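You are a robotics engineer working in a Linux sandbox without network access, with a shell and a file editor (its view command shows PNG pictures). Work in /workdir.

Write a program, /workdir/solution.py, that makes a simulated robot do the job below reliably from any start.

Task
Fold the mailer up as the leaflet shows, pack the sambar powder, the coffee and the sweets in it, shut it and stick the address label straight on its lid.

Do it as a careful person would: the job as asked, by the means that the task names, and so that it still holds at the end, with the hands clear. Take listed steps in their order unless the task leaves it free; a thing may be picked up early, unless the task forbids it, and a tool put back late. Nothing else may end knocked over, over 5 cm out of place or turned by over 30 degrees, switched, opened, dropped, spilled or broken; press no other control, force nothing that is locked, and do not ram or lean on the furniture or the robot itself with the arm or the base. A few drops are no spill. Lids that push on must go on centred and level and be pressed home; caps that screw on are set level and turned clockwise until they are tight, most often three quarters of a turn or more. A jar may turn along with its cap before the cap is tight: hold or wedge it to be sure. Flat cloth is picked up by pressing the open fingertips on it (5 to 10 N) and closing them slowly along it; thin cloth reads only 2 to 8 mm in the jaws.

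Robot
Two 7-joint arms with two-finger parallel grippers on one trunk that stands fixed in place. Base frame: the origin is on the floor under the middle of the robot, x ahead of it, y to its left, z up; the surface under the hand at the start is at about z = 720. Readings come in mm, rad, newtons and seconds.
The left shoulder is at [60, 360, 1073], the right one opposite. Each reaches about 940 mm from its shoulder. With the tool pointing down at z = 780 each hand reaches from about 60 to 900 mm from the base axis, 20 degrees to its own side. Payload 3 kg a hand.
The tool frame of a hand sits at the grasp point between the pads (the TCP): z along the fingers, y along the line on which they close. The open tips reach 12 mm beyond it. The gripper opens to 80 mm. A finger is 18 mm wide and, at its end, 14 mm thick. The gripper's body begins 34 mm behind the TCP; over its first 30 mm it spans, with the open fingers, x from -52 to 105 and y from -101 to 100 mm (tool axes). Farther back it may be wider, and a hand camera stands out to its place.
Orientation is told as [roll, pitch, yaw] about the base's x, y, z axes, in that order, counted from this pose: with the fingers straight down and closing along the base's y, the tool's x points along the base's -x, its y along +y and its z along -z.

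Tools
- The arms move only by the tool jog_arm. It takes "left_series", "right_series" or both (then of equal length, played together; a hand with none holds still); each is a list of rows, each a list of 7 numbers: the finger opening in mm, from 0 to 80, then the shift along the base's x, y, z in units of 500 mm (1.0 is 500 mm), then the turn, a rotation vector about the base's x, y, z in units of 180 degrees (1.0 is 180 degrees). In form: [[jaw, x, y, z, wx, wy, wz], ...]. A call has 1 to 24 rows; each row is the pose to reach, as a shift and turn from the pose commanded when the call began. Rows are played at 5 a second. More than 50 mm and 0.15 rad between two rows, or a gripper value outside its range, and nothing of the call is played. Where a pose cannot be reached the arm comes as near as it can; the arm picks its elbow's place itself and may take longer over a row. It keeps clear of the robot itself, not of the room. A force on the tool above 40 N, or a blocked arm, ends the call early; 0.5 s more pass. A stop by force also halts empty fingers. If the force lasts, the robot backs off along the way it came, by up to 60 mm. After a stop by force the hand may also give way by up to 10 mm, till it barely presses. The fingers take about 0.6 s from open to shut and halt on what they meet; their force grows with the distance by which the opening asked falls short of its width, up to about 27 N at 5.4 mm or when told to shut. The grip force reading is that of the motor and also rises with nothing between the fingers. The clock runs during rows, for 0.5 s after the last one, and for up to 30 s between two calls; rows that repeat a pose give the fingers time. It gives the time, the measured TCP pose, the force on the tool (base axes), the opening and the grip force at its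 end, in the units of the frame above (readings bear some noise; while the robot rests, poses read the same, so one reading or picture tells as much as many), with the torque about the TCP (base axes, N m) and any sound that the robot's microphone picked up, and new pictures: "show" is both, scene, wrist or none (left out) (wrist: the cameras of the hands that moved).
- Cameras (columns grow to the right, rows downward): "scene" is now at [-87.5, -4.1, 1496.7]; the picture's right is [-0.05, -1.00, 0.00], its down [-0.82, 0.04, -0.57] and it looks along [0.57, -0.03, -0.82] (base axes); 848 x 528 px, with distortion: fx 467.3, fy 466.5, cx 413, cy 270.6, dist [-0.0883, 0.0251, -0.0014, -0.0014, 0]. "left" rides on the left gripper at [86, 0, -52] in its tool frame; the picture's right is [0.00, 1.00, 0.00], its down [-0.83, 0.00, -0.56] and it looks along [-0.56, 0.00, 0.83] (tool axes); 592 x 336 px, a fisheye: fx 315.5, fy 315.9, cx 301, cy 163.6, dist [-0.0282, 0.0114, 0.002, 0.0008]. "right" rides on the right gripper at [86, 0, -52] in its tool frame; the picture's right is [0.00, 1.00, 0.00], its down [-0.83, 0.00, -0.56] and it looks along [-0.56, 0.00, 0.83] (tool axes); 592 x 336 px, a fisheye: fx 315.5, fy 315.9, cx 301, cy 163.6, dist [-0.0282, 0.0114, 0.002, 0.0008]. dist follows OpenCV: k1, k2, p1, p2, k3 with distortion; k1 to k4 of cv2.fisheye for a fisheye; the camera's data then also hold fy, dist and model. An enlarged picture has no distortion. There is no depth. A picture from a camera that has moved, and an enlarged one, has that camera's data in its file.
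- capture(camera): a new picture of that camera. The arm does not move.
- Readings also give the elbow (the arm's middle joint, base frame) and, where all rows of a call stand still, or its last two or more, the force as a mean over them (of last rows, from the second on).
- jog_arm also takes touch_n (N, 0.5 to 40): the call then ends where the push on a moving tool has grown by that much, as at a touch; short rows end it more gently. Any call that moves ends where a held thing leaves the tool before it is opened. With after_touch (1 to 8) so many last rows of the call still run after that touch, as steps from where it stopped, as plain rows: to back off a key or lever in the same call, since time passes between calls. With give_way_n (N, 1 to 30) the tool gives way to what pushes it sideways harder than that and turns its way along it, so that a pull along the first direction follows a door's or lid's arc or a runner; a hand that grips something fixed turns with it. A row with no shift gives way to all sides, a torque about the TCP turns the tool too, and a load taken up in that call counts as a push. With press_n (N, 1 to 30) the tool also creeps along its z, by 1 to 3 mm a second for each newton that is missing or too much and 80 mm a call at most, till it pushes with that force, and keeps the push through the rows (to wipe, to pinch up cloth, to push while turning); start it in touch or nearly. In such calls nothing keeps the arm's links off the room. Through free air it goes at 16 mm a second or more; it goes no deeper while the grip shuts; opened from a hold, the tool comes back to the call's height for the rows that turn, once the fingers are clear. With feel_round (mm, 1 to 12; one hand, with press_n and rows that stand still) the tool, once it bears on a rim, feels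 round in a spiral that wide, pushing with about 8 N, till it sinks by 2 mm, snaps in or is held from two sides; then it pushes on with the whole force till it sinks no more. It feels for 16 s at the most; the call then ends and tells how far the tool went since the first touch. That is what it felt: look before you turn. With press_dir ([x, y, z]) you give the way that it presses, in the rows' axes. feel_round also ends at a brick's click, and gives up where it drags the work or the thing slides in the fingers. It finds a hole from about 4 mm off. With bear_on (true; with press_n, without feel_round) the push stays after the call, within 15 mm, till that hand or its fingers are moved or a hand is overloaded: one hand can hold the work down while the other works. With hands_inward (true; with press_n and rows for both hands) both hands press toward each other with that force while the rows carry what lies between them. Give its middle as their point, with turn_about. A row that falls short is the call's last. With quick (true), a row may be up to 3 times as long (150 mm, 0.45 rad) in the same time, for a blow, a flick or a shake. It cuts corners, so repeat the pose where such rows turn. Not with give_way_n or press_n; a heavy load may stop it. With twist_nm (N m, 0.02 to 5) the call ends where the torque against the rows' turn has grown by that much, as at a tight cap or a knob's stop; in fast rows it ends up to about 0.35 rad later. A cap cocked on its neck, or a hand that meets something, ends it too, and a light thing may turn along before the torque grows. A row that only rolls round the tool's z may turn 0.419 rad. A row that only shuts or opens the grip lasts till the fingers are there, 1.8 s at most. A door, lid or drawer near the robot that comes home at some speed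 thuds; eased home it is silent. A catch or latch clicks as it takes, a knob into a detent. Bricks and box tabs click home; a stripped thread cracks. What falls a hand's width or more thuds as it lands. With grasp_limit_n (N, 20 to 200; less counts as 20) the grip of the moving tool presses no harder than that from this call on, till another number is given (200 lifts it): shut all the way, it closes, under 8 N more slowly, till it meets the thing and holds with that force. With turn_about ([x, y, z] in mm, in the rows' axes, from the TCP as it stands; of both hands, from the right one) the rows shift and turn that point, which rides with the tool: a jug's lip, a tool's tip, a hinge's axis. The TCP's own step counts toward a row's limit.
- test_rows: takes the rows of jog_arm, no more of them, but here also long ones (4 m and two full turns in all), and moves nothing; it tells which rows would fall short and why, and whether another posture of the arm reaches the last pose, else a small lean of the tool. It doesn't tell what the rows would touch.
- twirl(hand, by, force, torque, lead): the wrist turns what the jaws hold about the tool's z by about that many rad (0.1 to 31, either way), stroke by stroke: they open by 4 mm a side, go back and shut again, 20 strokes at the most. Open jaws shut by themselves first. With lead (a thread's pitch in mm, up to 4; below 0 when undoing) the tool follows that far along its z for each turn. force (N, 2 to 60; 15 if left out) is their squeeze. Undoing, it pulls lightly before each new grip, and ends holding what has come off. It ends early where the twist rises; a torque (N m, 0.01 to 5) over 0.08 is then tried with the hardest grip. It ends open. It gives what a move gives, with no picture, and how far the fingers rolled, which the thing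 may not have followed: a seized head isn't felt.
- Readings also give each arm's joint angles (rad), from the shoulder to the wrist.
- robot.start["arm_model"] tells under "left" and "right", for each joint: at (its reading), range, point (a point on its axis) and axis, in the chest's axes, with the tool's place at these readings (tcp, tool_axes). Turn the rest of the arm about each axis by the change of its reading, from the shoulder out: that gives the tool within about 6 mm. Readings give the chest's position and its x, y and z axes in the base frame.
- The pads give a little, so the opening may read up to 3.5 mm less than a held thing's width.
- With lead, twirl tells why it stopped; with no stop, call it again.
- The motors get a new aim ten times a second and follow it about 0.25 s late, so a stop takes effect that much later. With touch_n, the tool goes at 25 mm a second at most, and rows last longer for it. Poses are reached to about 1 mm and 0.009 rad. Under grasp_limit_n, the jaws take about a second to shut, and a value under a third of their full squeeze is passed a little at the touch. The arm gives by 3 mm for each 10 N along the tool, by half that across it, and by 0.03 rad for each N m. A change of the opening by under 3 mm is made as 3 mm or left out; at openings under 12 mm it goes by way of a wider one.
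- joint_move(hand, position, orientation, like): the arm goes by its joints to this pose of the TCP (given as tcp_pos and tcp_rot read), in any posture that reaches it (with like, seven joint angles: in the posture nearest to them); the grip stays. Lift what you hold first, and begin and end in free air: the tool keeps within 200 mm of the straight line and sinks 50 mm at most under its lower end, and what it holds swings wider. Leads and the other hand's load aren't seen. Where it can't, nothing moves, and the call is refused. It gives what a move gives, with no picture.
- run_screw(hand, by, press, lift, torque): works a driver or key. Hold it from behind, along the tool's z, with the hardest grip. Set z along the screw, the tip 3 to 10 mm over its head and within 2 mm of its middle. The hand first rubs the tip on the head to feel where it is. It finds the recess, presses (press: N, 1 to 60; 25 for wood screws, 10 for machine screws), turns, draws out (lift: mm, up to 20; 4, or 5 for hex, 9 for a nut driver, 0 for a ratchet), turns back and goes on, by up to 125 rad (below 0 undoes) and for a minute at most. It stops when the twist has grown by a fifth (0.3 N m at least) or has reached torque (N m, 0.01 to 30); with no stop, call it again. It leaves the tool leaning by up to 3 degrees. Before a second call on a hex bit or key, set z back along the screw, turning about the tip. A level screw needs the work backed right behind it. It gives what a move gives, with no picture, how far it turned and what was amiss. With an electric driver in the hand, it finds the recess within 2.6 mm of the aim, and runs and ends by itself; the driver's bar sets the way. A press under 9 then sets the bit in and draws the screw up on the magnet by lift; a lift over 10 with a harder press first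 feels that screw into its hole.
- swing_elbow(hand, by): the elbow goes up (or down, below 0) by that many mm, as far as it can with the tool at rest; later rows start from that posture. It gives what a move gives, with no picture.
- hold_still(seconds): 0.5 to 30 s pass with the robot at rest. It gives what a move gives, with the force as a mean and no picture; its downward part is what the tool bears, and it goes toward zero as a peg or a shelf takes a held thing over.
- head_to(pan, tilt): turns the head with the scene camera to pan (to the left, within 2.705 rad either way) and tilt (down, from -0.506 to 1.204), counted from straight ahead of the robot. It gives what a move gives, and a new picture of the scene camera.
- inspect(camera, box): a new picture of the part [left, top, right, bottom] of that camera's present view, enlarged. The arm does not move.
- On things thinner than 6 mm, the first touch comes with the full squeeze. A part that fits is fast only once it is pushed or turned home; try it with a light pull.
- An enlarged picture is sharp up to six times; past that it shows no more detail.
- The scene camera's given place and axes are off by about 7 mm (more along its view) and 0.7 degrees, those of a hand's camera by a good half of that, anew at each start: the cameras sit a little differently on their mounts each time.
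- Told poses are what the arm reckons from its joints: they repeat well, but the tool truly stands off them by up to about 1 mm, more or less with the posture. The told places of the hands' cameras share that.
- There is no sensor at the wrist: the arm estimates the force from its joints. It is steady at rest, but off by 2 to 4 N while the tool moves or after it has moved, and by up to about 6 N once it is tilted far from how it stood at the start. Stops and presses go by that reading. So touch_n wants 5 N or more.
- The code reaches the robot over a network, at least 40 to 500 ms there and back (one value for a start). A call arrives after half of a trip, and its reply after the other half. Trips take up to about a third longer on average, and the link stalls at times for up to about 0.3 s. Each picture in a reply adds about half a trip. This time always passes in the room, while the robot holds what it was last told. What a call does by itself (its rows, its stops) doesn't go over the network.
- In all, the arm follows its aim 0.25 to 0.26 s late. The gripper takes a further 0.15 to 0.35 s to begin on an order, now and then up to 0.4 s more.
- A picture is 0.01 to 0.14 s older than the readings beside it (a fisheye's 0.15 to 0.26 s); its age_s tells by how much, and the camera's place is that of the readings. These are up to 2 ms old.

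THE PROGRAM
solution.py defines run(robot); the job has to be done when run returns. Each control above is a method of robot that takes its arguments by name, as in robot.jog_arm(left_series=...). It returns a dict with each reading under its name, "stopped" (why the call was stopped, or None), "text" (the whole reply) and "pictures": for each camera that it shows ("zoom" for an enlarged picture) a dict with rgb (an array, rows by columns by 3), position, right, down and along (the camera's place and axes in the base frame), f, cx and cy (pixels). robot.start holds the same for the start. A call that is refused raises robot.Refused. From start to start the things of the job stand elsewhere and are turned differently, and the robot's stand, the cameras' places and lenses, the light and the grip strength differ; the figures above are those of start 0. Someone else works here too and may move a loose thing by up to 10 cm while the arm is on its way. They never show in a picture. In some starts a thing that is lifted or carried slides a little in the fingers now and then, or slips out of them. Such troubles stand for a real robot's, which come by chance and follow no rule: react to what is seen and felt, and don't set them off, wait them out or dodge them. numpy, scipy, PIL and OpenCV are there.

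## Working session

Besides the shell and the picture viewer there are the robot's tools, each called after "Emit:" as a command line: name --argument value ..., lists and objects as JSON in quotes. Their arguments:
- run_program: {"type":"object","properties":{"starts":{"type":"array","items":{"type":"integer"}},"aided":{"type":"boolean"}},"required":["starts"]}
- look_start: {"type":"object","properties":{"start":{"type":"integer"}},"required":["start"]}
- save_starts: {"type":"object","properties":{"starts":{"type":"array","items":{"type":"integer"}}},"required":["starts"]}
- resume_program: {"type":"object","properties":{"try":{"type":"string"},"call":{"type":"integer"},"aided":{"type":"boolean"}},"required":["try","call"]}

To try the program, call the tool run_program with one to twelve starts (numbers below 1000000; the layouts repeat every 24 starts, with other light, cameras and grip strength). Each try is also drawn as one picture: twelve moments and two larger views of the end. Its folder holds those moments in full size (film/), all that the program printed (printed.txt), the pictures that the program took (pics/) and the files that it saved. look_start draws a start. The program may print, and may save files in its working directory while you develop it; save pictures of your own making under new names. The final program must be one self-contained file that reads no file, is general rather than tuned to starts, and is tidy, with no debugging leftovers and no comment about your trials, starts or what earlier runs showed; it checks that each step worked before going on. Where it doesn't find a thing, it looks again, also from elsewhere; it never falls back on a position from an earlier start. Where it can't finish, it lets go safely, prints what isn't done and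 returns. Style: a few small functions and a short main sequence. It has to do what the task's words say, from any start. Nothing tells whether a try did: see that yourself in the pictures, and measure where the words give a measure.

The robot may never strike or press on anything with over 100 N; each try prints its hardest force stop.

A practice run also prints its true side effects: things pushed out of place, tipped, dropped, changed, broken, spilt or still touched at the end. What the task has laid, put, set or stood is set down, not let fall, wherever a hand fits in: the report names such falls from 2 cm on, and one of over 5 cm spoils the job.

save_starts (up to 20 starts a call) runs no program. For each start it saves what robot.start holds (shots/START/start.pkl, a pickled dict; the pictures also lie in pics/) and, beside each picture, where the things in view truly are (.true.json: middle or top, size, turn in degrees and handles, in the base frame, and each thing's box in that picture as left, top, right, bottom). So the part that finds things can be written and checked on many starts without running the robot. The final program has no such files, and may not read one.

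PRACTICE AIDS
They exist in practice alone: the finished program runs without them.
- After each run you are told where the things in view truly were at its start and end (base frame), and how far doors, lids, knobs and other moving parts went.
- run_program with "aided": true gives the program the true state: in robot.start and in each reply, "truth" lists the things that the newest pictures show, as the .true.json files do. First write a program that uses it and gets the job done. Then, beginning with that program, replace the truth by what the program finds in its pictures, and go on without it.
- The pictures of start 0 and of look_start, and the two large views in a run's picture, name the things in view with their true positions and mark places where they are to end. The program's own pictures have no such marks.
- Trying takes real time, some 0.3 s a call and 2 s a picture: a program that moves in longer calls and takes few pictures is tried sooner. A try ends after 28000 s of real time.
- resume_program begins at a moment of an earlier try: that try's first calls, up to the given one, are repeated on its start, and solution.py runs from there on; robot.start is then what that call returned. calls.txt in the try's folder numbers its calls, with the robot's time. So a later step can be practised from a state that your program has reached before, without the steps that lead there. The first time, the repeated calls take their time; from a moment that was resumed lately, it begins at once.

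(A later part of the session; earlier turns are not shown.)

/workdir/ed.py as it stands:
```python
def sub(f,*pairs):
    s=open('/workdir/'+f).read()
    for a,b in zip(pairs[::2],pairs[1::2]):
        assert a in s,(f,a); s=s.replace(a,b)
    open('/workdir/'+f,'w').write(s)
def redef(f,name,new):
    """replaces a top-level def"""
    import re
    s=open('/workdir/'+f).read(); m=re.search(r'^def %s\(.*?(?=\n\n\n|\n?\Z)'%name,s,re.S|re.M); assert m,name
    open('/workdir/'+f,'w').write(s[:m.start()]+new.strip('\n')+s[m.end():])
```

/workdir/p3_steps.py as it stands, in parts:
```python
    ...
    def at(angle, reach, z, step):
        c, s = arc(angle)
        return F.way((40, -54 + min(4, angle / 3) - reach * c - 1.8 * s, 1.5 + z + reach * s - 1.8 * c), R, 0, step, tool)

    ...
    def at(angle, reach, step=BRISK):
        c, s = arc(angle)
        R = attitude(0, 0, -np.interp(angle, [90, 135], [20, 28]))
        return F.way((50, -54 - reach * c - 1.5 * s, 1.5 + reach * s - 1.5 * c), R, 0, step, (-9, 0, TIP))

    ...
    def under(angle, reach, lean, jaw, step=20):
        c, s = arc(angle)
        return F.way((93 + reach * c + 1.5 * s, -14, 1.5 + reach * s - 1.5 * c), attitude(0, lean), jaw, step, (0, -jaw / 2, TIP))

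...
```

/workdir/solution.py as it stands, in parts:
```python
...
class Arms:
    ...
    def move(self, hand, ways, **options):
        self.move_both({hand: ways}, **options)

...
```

```bash
cd /workdir && ls && cat mkfinal
```

```text
chk.py
dev.py
ed.py
fake.py
final_v1.py
foot.py
jq.py
jumps.py
k1.py
k10.py
k11.py
k12.py
k13.py
k14.py
k15.py
k16.py
k17.py
k18.py
k2.py
k3.py
k4.py
k5.py
k6.py
k7.py
k8.py
k9.py
kin.py
lab.py
lg
lib0.py
log.txt
ls_
m1.py
m2.py
m3.py
m4.py
m5.py
m6.py
m7.py
m8.py
mk.py
mkfinal
mv.py
old
p0_core.py
p1_model.py
p2_vision.py
p3_steps.py
p4_pack.py
p5_label.py
p6_plan.py
p7_main.py
p9_run.py
pics
q1.py
q10.py
q11.py
q12.py
q13.py
q14.py
q15.py
q16.py
q17.py
q18.py
q19.py
q2.py
q20.py
q21.py
q22.py
q23.py
q24.py
q3.py
q4.py
q5.py
q6.py
q7.py
q8.py
q9.py
rooms
runs
shots
solution.py
st.py
start0
t1.py
t2.py
t3.py
t4.py
t5.py
tools.py
top.py
tr.py
v
vis.py
#!/bin/bash
cat /workdir/p[0-9]_*.py > /workdir/solution.py; wc -l /workdir/solution.py
```

```bash
cd /workdir && cat p6_plan.py && grep -n "def push_back_ear" -A40 p*.py | head -80; grep -n "def raise_side" -A40 p*.py | head -70
```

```text
# ---------------------------------------------------------------- finding room on the table

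MAP = Frame(550, 0, -90), 0, (750, 400), 5
AREAS = {                                                        # rectangles in the mailer's frame: u from, to, v from, to
    'base': [(-90, 90, -60, 60)], 'left': [(-240, -100, -60, 60)], 'right': [(100, 240, -60, 60)],
    'flat': [(-140, 140, -100, 200), (-80, 80, 210, 290)],
    'at the back': [(100, 300, 210, 310), (0, 200, 330, 330)], 'at the left': [(-270, -210, -60, 80)],
    'at the right': [(160, 260, -120, 140), (275, 355, -50, 30), (290, 310, 50, 90)], 'all round': [(-200, 180, -100, 100)]}


def survey(arms, eyes):
    """Finds the blank, and learns from several views of it how the cameras sit and where the table is free."""
    everywhere = HOME, eyes.folds, (204, 402), range(-180, 180, 4)
    middle = HOME.moved(-0.6 * search_mailer(eyes.scene, *everywhere).pose[1], 0)
    arms.move_both({hand: [middle.of(hand).way((280, 0, 260), attitude(40), 80)] for hand in SIDE})
    arms.unwind('right', arms.at['right'], ELBOW_OUT)
    eyes.scene = eyes.view('scene')
    eyes.M = search_mailer(eyes.scene, *everywhere)
    views, middle = eyes.views(), Frame(*eyes.M.moved(0, 50).pose[:2], -90)
    for point, yaw in (((130, 40, 120), 115), ((190, -40, 170), 80), ((150, -10, 130), -10)):
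        arms.move_both({hand: [middle.of(hand).way(point, attitude(yaw), 80)] for hand in SIDE})
        views += [eyes.view(hand) for hand in SIDE]
    eyes.M = fit_mailer(views, eyes.M, eyes.folds, reaches=(25, 14))[0]
    eyes.M = fit_mailer(views, eyes.M, eyes.folds, cameras=eyes.cameras.values())[0]
    if min(clearness([view], eyes.M, eyes.folds).mean() for view in views) < 0.45:
        raise Trouble('the views of the blank do not agree')
    eyes.room = room_on_table(views + [eyes.scene], eyes.M)


def room_on_table(views, M):
    """A map of how far each spot is from anything but bare table and the blank."""
    spots = level_grid(*MAP)
    free = np.isfinite(cast(M, panel_poses({}), views[0].eye, spots)[0])
    for view in views:
        wood = np.float32((np.abs(view.colours) < (0.35, 0.7, 0.22)).all(2))
        steep = np.linalg.norm(spots - view.eye, axis=2) < 2 * (view.eye[2] - TABLE)
        free |= (view.from_above(wood, *MAP) > 0.9) & steep
    free = ndimage.median_filter(free, 5)
    return np.float32(ndimage.distance_transform_edt(free) - ndimage.distance_transform_edt(~free)) * MAP[3]


def crowding(room, poses, areas, margin):
    """For each pose of the mailer, by how much things reach into the margin round some rectangles of its frame."""
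    spots = np.concatenate([(np.arange(u0, u1 + 1, 20)[:, None] + 1j * np.arange(v0, v1 + 1, 20)).ravel()
                            for name in areas for u0, u1, v0, v1 in AREAS[name]])
    spots = (poses[:, :2] @ [1, 1j])[:, None] + spots * np.exp(1j * np.radians(poses[:, 2:]))
    cells = (MAP[0].local(np.dstack([spots.real, spots.imag, spots.real]))[..., :2] + MAP[2]) / MAP[3]
    return np.linalg.norm(np.clip(margin - sample(room, cells), 0, None) * (spots.real > 310), axis=1)


def best_place(eyes, flaps, hands):
    """The pose in easy reach that leaves room for the mailer and the hands, and that the mailer can be slid to."""
    now, mailer = eyes.M.pose, ['base'] + flaps
    poses = np.vstack([now, np.mgrid[460:541:10, -160:281:10, -102:-79:2].reshape(3, -1).T])
    x, y, yaw = poses.T
    left = np.minimum(y, 140)
    cost = ((x - 498 + 0.15 * left) / 9) ** 4 + ((yaw + 92 + left / 30) / 2.5) ** 4 + y * left / 1200 + 3 * (poses != now).any(1)
    cost += sum(crowding(eyes.room, now + part * (poses - now), mailer, 10) for part in (0.2, 0.4, 0.6, 0.8)) / 2
    return Frame(*poses[np.argmin(cost + crowding(eyes.room, poses, mailer + [hands], 25))])
p3_steps.py:140:def push_back_ear(arms, M, hand):
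p3_steps.py-141-    F = M.of(hand)
p3_steps.py-142-
p3_steps.py-143-    def at(angle, reach, z, turn, out, behind, jaw, step=BRISK):
p3_steps.py-144-        c, s = arc(angle)
p3_steps.py-145-        return F.way((90 + reach * c + 1.5 * s, 57 - reach * s + 1.5 * c, z), rot(Z, -turn) @ attitude(90, out, behind),
p3_steps.py-146-                     jaw, step, (-9, -jaw / 2, TIP))
p3_steps.py-147-
p3_steps.py-148-    keys = [(-20, 38, 35, -12, 36, -3, 80), (0, 36, 35, -8, 37, 0, 78), (25, 36, 38, 25, 37, 7, 60), (50, 37, 40, 43, 34, 15, 58),
p3_steps.py-149-            (65, 36, 41, 58, 31, 15, 55), (90, 30, 41, 78, 26, 15, 50), (100, 29, 41, 82, 24, 14, 48),
p3_steps.py-150-            (120, 31, 41, 86, 24, 12, 46), (140, 35, 41, 88, 24, 12, 44), (158, 42, 41, 88, 24, 12, 44)]
p3_steps.py-151-    arms.move(hand, [at(-10, 90, 110, -8, 26, -3, 80, FAST), at(-16, 62, 58, -12, 36, -3, 80, 25)] + [at(*key) for key in between(keys, 10)])
p3_steps.py-152-    arms.wait(4)
p3_steps.py-153-    arms.move(hand, [at(a, r, 41, 88, 20, 12, 44) for a, r in ((140, 38), (120, 35), (95, 32), (70, 35))] + [at(70, 55, 100, 90, 10, 12, 44, 25), hover(F)])
p3_steps.py-154-
p3_steps.py-155-
p3_steps.py-156-def push_front_ear(arms, M, hand):
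p3_steps.py-157-    F = M.of(hand)
p3_steps.py-158-
p3_steps.py-159-    def at(u, v, z=30, step=BRISK):
p3_steps.py-160-        return F.way((u, v, z), attitude(0, 12), 0, step)
p3_steps.py-161-
p3_steps.py-162-    arms.move(hand, [at(138, -94, 100, FAST), at(138, -94), at(138, -48), at(126, -18), at(98, -14), at(68, -24, step=8)])
p3_steps.py-163-    arms.wait(4)
p3_steps.py-164-    arms.move(hand, [at(98, -18), at(122, -20), at(126, -20, 105, 25), hover(F)])
p3_steps.py-165-
p3_steps.py-166-
p3_steps.py-167-def square_back(arms, M, hand):
p3_steps.py-168-    """Pushes the back wall upright, so that its ear lies low enough for the side wall to roll over it."""
p3_steps.py-169-    F = M.of(hand)
p3_steps.py-170-
p3_steps.py-171-    def at(v, z, step=20, u=45):
p3_steps.py-172-        return F.way((u, v, z), attitude(0, 10, -6), 0, step, (9, 0, TIP))
p3_steps.py-173-
p3_steps.py-174-    arms.move(hand, [at(20, 275, FAST, 230), at(160, 260, FAST), at(160, 200), at(100, 207, 10), at(27, 210, 10)])
p3_steps.py-175-    arms.wait(3)
p3_steps.py-176-    arms.move(hand, [at(100, 210, 8), at(100, 265), at(20, 275, FAST, 230), hover(F)])
p3_steps.py-177-
p3_steps.py-178-
p3_steps.py-179-def raise_side(arms, M, hand):
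p3_steps.py-180-    F, holder = M.of(hand), OTHER[hand]
p3_steps.py:179:def raise_side(arms, M, hand):
p3_steps.py-180-    F, holder = M.of(hand), OTHER[hand]
p3_steps.py-181-
p3_steps.py-182-    def under(angle, reach, lean, jaw, step=20):
p3_steps.py-183-        c, s = arc(angle)
p3_steps.py-184-        return F.way((93 + reach * c + 1.5 * s, -14, 1.5 + reach * s - 1.5 * c), attitude(0, lean), jaw, step, (0, -jaw / 2, TIP))
p3_steps.py-185-
p3_steps.py-186-    grip = arms.at[holder]
p3_steps.py-187-    arms.move_both({holder: tipping(M.of(holder), grip, (2, 4, 6, 8)), hand: [under(35, 195, 20, 70, FAST)]})
p3_steps.py-188-    arms.move(hand, [under(8, 160, 28, 70), under(9.5, 135, 28, 70, 8), under(13, 133, 28, 70, 8)])
p3_steps.py-189-    arms.move_both({holder: tipping(M.of(holder), grip, (6, 4, 2, 1, 0)), hand: [under(20, 130, 25, 70, 4)]})
p3_steps.py-190-    keys = [(20, 130, 25, 70), (50, 122, 15, 60), (75, 118, 8, 45), (94, 118, 0, 45)]
p3_steps.py-191-    arms.move(hand, [under(*key) for key in between(keys, 7)])
p3_steps.py-192-    arms.wait(3)
p3_steps.py-193-    arms.move(hand, [under(a, 122, 8, 60) for a in range(85, 34, -10)] + [under(38, 175, 10, 60), F.way((215, -14, 150), attitude(0, 25))])
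p3_steps.py-194-
p3_steps.py-195-
p3_steps.py-196-def roll_side(arms, M, hand):
p3_steps.py-197-    """Sweeps the inner wall over and squeezes it to the outer. Rocking the jaws works the tabs in, and the palm presses them home."""
p3_steps.py-198-    F = M.of(hand)
p3_steps.py-199-
p3_steps.py-200-    def at(u, z, lean, jaw, step=10):
p3_steps.py-201-        return F.way((u, -12, z), attitude(0, lean), jaw, step, (0, jaw / 2, TIP))
p3_steps.py-202-
p3_steps.py-203-    def rock(jaw, *leans):
p3_steps.py-204-        return [at(89.5 - jaw / 2 - lean / 6, 31, lean, jaw, SLOW) for lean in leans]
p3_steps.py-205-
p3_steps.py-206-    arms.move(hand, [at(215, 92, 25, 0, 20), at(182, 92, 25, 0), at(145, 108, 18, 0), at(110, 112, 8, 20), at(86, 106, 0, 60), at(68, 90, 0, 70)])
p3_steps.py-207-    arms.move(hand, [at(62, 70, 0, 70, SLOW), at(62, 52, 0, 60, SLOW)]
p3_steps.py-208-              + [at(*key) for key in between([(62, 52, 0, 60), (62, 48, 0, 36), (68, 36, 0, 29), (72, 28, 0, 25)], 4)])
p3_steps.py-209-    arms.heard = ''
p3_steps.py-210-    for lean, jaw in ((-6, 22), (6, 13), (6, 13)):
p3_steps.py-211-        arms.move(hand, rock(jaw, lean, lean) + rock(0, lean, lean, lean, lean, lean / 2, 3, 3, 0, -3, -6, -9, -9))
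p3_steps.py-212-        arms.move(hand, rock(13, -9, -9, -4, 0))
p3_steps.py-213-        arms.move(hand, [at(83, 17, 0, 13, CREEP)] * 3 + rock(13, 0))
p3_steps.py-214-        if 'click' in arms.heard:
p3_steps.py-215-            break
p3_steps.py-216-    arms.move(hand, rock(40, 0, 0) + [at(69.5, 110, 0, 40, 25), hover(F)])
p3_steps.py-217-    if 'click' not in arms.heard:
p3_steps.py-218-        raise Trouble('the tabs have not clicked home')
```

```bash
cd /workdir && export OMP_NUM_THREADS=1 && cat p0_core.py && cat runs/093_start21/printed.txt 2>/dev/null | head; ls runs | tail -15
```

```text
"""Fold a mailer, pack three cartons in it, shut it and stick the address label on its lid.

Lengths are in mm and angles in degrees. The mailer's frame has its origin on the table under the
middle of the base, u to the right, v toward the lid and z up.
"""
import re
from collections import namedtuple
from contextlib import suppress

import cv2
import numpy as np
from numpy.lib.stride_tricks import sliding_window_view
from scipy import ndimage, optimize
from scipy.spatial.transform import Rotation

TABLE = 720.0
X, Y, Z = np.eye(3)
SIDE = {'right': 1, 'left': -1}
OTHER = {'right': 'left', 'left': 'right'}
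SHOULDER = {'right': (60, -360), 'left': (60, 360)}


class Trouble(Exception):
    """A step did not come out as it should."""


# ---------------------------------------------------------------- poses and motion

DOWN = np.diag([-1.0, 1.0, -1.0])                                # tool axes at zero roll, pitch and yaw
UPRIGHT = np.array([[0.0, -1, 0], [-1, 0, 0], [0, 0, -1]])       # jaws close along u, camera toward -v
TIP, THICK = 12.4, 13.5                                          # a fingertip's reach and thickness
FAST, BRISK, SLOW, CREEP = 45.0, 15.0, 5.0, 1.5                  # mm a row
ELBOW_UP = np.array([0.3, 0.0, 0.0, 2.6, 0.5, 0.6, 0.0])         # joint angles in rad
ELBOW_ASIDE = np.array([-1.0, 0.26, 1.3, 2.6, -0.1, 0.6, 0.35])
ELBOW_IN = np.array([1.5, 0.8, -1.35, 2.6, 1.6, 1.05, -0.8])
ELBOW_OUT = np.array([-1.3, 0.6, 1.5, 2.5, -0.7, 0.8, 0.6])

Way = namedtuple('Way', 'p R jaw step')


def rot(axis, angle):
    return Rotation.from_rotvec(np.radians(angle) * np.asarray(axis, float)).as_matrix()


def arc(angle):
    return np.array([np.cos(np.radians(angle)), np.sin(np.radians(angle))])


def attitude(yaw=0.0, to_u=0.0, to_v=0.0):
    """The upright hand, turned by yaw and then leaning toward +u and +v."""
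    return rot(X, -to_v) @ rot(Y, to_u) @ rot(Z, yaw) @ UPRIGHT


def foremost(R, way, jaw=0.0):
    """The point of the fingertips, in tool axes, that lies farthest along a direction."""
    corners = np.array([[x, y * (jaw / 2 + THICK), TIP] for x in (-9, 9) for y in (-1, 1)])
    reach = corners @ R.T @ np.asarray(way, float)
    return corners[reach > reach.max() - 0.01].mean(0)


def between(keys, step):
    """Rows of numbers that lead from key row to key row, changing by no more than step."""
    keys = np.array(keys, float)
    rows = [keys[0]]
    for a, b in zip(keys, keys[1:]):
        rows += list(np.linspace(a, b, int(np.ceil(np.abs(b - a).max() / step)) + 1)[1:])
    return rows


class Frame:
    """A level frame on the table. With side -1 it is mirrored, so that one plan serves both hands."""

    def __init__(self, x, y, yaw, side=1):
        self.pose, self.side = np.array([x, y, yaw], float), side
        self.origin = np.array([x, y, TABLE])
        self.axes = rot(Z, yaw) @ np.diag([side, 1.0, 1.0])

    def of(self, hand):
        return Frame(*self.pose, SIDE[hand])

    def moved(self, u, v, turn=0.0):
        return Frame(*self.world((u, v, 0))[:2], self.pose[2] + turn)

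    def near(self, other, within):
        """A degree of turn counts as 2 mm."""
        return np.abs((self.pose - other.pose) * (1, 1, 2)).max() <= within

    def world(self, points):
        return self.origin + np.asarray(points, float) @ self.axes.T

    def local(self, points):
        return (np.asarray(points, float) - self.origin) @ self.axes

    def way(self, point, R, jaw=0.0, step=FAST, tool=(0, 0, TIP)):
        """The waypoint that puts a point of the tool on a point of this frame."""
        return Way(self.world(np.asarray(point, float) - R @ np.asarray(tool, float)),
                   self.axes @ R @ np.diag([1.0, self.side, 1.0]), jaw, step)


HOME = Frame(470, 0, -90)


def swing_twist(hand, way):
    """An orientation as a lean and a twist, the twist counted within the wrist's range."""
    along = way.R[:, 2]
    lean = Rotation.align_vectors([along], [-Z])[0]
    flat = lean.inv().as_matrix() @ way.R @ DOWN
    x, y = (way.p - 207 * along)[:2] - SHOULDER[hand]
    middle = np.arctan2(y, x) + SIDE[hand] * np.pi / 4
    twist = (np.arctan2(flat[1, 0], flat[0, 0]) - middle + np.pi) % (2 * np.pi) - np.pi + middle
    return np.r_[lean.as_rotvec(), twist]


def rows_between(hand, a, b):
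    """Poses from waypoint a to b, close enough together for jog_arm."""
    first, last = swing_twist(hand, a), swing_twist(hand, b)
    count = max(1, int(np.ceil(np.linalg.norm(b.p - a.p) / b.step - 1e-6)))
    while True:
        parts = np.linspace(0, 1, count + 1)
        angles = first + np.outer(parts, last - first)
        turns = Rotation.from_rotvec(angles[:, :3]) * Rotation.from_rotvec(np.outer(angles[:, 3], Z))
        if (turns[1:] * turns[:-1].inv()).magnitude().max() < 0.147:
            return [Way(a.p + f * (b.p - a.p), R @ DOWN, a.jaw + f * (b.jaw - a.jaw), b.step)
                    for f, R in zip(parts[1:], turns.as_matrix()[1:])]
        count += 1


class Arms:
    """Plays waypoints and keeps what each hand was last told and what the robot last replied."""

    def __init__(self, robot):
        self.robot, self.reply, self.heard, self.labeller = robot, robot.start, '', None
        self.at = {hand: self.measured(hand, self.gap(hand)) for hand in SIDE}

    def gap(self, hand):
        return float(self.reply[hand + '_finger_gap'])

    def force(self, hand):
        return np.array(self.reply[hand + '_force'], float)

    def measured(self, hand, jaw):
        R = Rotation.from_euler('xyz', self.reply[hand + '_tcp_rot']).as_matrix() @ DOWN
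        return Way(np.array(self.reply[hand + '_tcp_pos'], float), R, jaw, FAST)

    def jaws(self, hand, *openings):
        return [self.at[hand]._replace(jaw=jaw) for jaw in openings]

    def raised(self, hand, by, step=FAST):
        return self.at[hand]._replace(p=self.at[hand].p + by * Z, step=step)

    def at_height(self, hand, z, step=FAST):
        return self.raised(hand, TABLE + TIP + z - self.at[hand].p[2], step)

    def drawn_back(self, hand, by, step=FAST):
        return self.at[hand]._replace(p=self.at[hand].p - by * self.at[hand].R[:, 2], step=step)

    def wait(self, seconds):
        self.reply = self.robot.hold_still(seconds=seconds)

    def swing(self, hand, way, posture):
        """Goes by the joints to a waypoint in free air, with the arm as near to a posture as it can be there."""
        for like in between([self.reply[hand + '_joint angles'], posture], 1.0)[1:]:
            self.reply = self.robot.joint_move(hand=hand, position=way.p.tolist(), like=like.tolist(),
                                               orientation=Rotation.from_matrix(way.R @ DOWN).as_euler('xyz').tolist())
            self.at[hand] = way._replace(jaw=self.at[hand].jaw)

    def unwind(self, hand, way, posture):
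        self.move(hand, [way])
        self.swing(hand, way, posture)

    def move(self, hand, ways, **options):
        self.move_both({hand: ways}, **options)

    def rows(self, plans):
        """For each row of a move, the poses of the hands that take part."""
        paths = {hand: [row for a, b in zip([self.at[hand]] + ways, ways) for row in rows_between(hand, a, b)]
                 for hand, ways in plans.items()}
        return [{hand: path[:i + 1][-1] for hand, path in paths.items()} for i in range(max(map(len, paths.values())))]

    def move_both(self, plans, **options):
        """Moves the hands together. After a first stop, or a row just out of reach, they are eased back onto their paths."""
        rows, resting, stops, why = self.rows(plans), dict(self.at), 0, ''
        while rows:
            easing = why and self.rows({hand: [way._replace(step=SLOW)] for hand, way in {**resting, **rows[0]}.items()})
            played, why = self.play((easing or rows)[:24], options)
            rows = rows if easing else rows[played - 1:]
            stops += bool(self.reply['stopped'])
            aims = {} if self.reply['stopped'] else rows.pop(0)
            if stops > 1 or any(np.linalg.norm(way.p - self.at[hand].p) > 20 for hand, way in aims.items()):
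                raise Trouble(why)

    def series(self, rows):
        def numbers(start, way):
            return np.r_[np.clip(way.jaw, 0, 80), (way.p - start.p) / 500, Rotation.from_matrix(way.R @ start.R.T).as_rotvec() / np.pi].tolist()

        return {hand + '_series': [numbers(self.at[hand], row[hand]) for row in rows] for hand in rows[0]}

    def can_reach(self, hand, ways):
        return 'fall short' not in self.robot.test_rows(**self.series([{hand: way} for way in ways]))['text']

    def play(self, rows, options):
        """One call of jog_arm. Gives the number of the row at which it ended, and why if it ended early."""
        self.reply = self.robot.jog_arm(**self.series(rows), **options)
        self.heard += self.reply['text']
        why = self.reply['stopped'] or ''.join(re.findall('out of reach.*', self.reply['text']))
        played = min(len(rows), int((re.findall(r'row (\d+)', why) or [24])[0]))
        self.at.update(rows[played - 1])
        if why:
            short = [hand for hand in SIDE if self.reply['stopped'] or f'{hand} hand out of reach' in self.reply['text']]
            self.at.update({hand: self.measured(hand, self.at[hand].jaw) for hand in short})
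        return played, why
Could not fold the right side: stopped in row 2 (right hand): the force on the tool passed its limit at 40 N (the readings are from after the stop); the commanded pose is now the measured one
Could not fold the right side: stopped in row 2 (right hand): the force on the tool passed its limit at 40 N (the readings are from after the stop); the commanded pose is now the measured one
Could not fold the right side: stopped in row 3 (right hand): the force on the tool passed its limit at 65 N (the readings are from after the stop); the commanded pose is now the measured one
Could not fold the right side: stopped in row 5 (right hand): the force on the tool passed its limit at 78 N (the readings are from after the stop); the commanded pose is now the measured one
Could not fold the right side: stopped in row 4 (right hand): the force on the tool passed its limit at 40 N (the readings are from after the stop); the commanded pose is now the measured one
Not done: fold the right side, pack the sambar powder, pack the coffee, pack the sweets, fold the right wing, fold the left wing, fold the tuck flap, shut the lid, peel the label off, stick the label on
091_start83
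092_start32
092_start76
093_start12
093_start13
093_start14
093_start15
093_start16
093_start17
093_start18
093_start19
093_start20
093_start21
093_start22
093_start23
```

```bash
cd /workdir && export OMP_NUM_THREADS=1 && python3 - <<'E'
from ed import sub
sub('p3_steps.py', "at(-16, 62, 58, -12, 36, -3, 80, 25)]", "at(-16, 62, 58, -12, 36, -3, 80, 8)]",
 "arms.move(hand, [under(8, 160, 28, 70), under(9.5", "arms.move(hand, [under(8, 160, 28, 70, 8), under(9.5")
E
./mkfinal && python3 -c "import ast;ast.parse(open('solution.py').read())" && diff solution.py final_v1.py
```

```text
1235 /workdir/solution.py
664c664
<     arms.move(hand, [at(-10, 90, 110, -8, 26, -3, 80, FAST), at(-16, 62, 58, -12, 36, -3, 80, 8)] + [at(*key) for key in between(keys, 10)])
---
>     arms.move(hand, [at(-10, 90, 110, -8, 26, -3, 80, FAST), at(-16, 62, 58, -12, 36, -3, 80, 25)] + [at(*key) for key in between(keys, 10)])
701c701
<     arms.move(hand, [under(8, 160, 28, 70, 8), under(9.5, 135, 28, 70, 8), under(13, 133, 28, 70, 8)])
---
>     arms.move(hand, [under(8, 160, 28, 70), under(9.5, 135, 28, 70, 8), under(13, 133, 28, 70, 8)])
950c950
<     'at the right': [(160, 260, -120, 140), (275, 355, -50, 30), (290, 310, 50, 90)], 'all round': [(-200, 180, -100, 100)]}
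---
>     'at the right': [(160, 260, -120, 140), (275, 355, -50, 30), (280, 300, 50, 90)], 'all round': [(-200, 160, -100, 100)]}
996c996
<     poses = np.vstack([now, np.mgrid[460:541:10, -160:281:10, -102:-79:2].reshape(3, -1).T])
---
>     poses = np.vstack([now, np.mgrid[450:541:10, -150:201:10, -106:-79:2].reshape(3, -1).T])
998,999c998
<     left = np.minimum(y, 140)
<     cost = ((x - 498 + 0.15 * left) / 9) ** 4 + ((yaw + 92 + left / 30) / 2.5) ** 4 + y * left / 1200 + 3 * (poses != now).any(1)
---
>     cost = ((x - 498 + 0.15 * y) / 9) ** 4 + ((yaw + 92 + y / 30) / 2.5) ** 4 + (y / 35) ** 2 + 3 * (poses != now).any(1)
```

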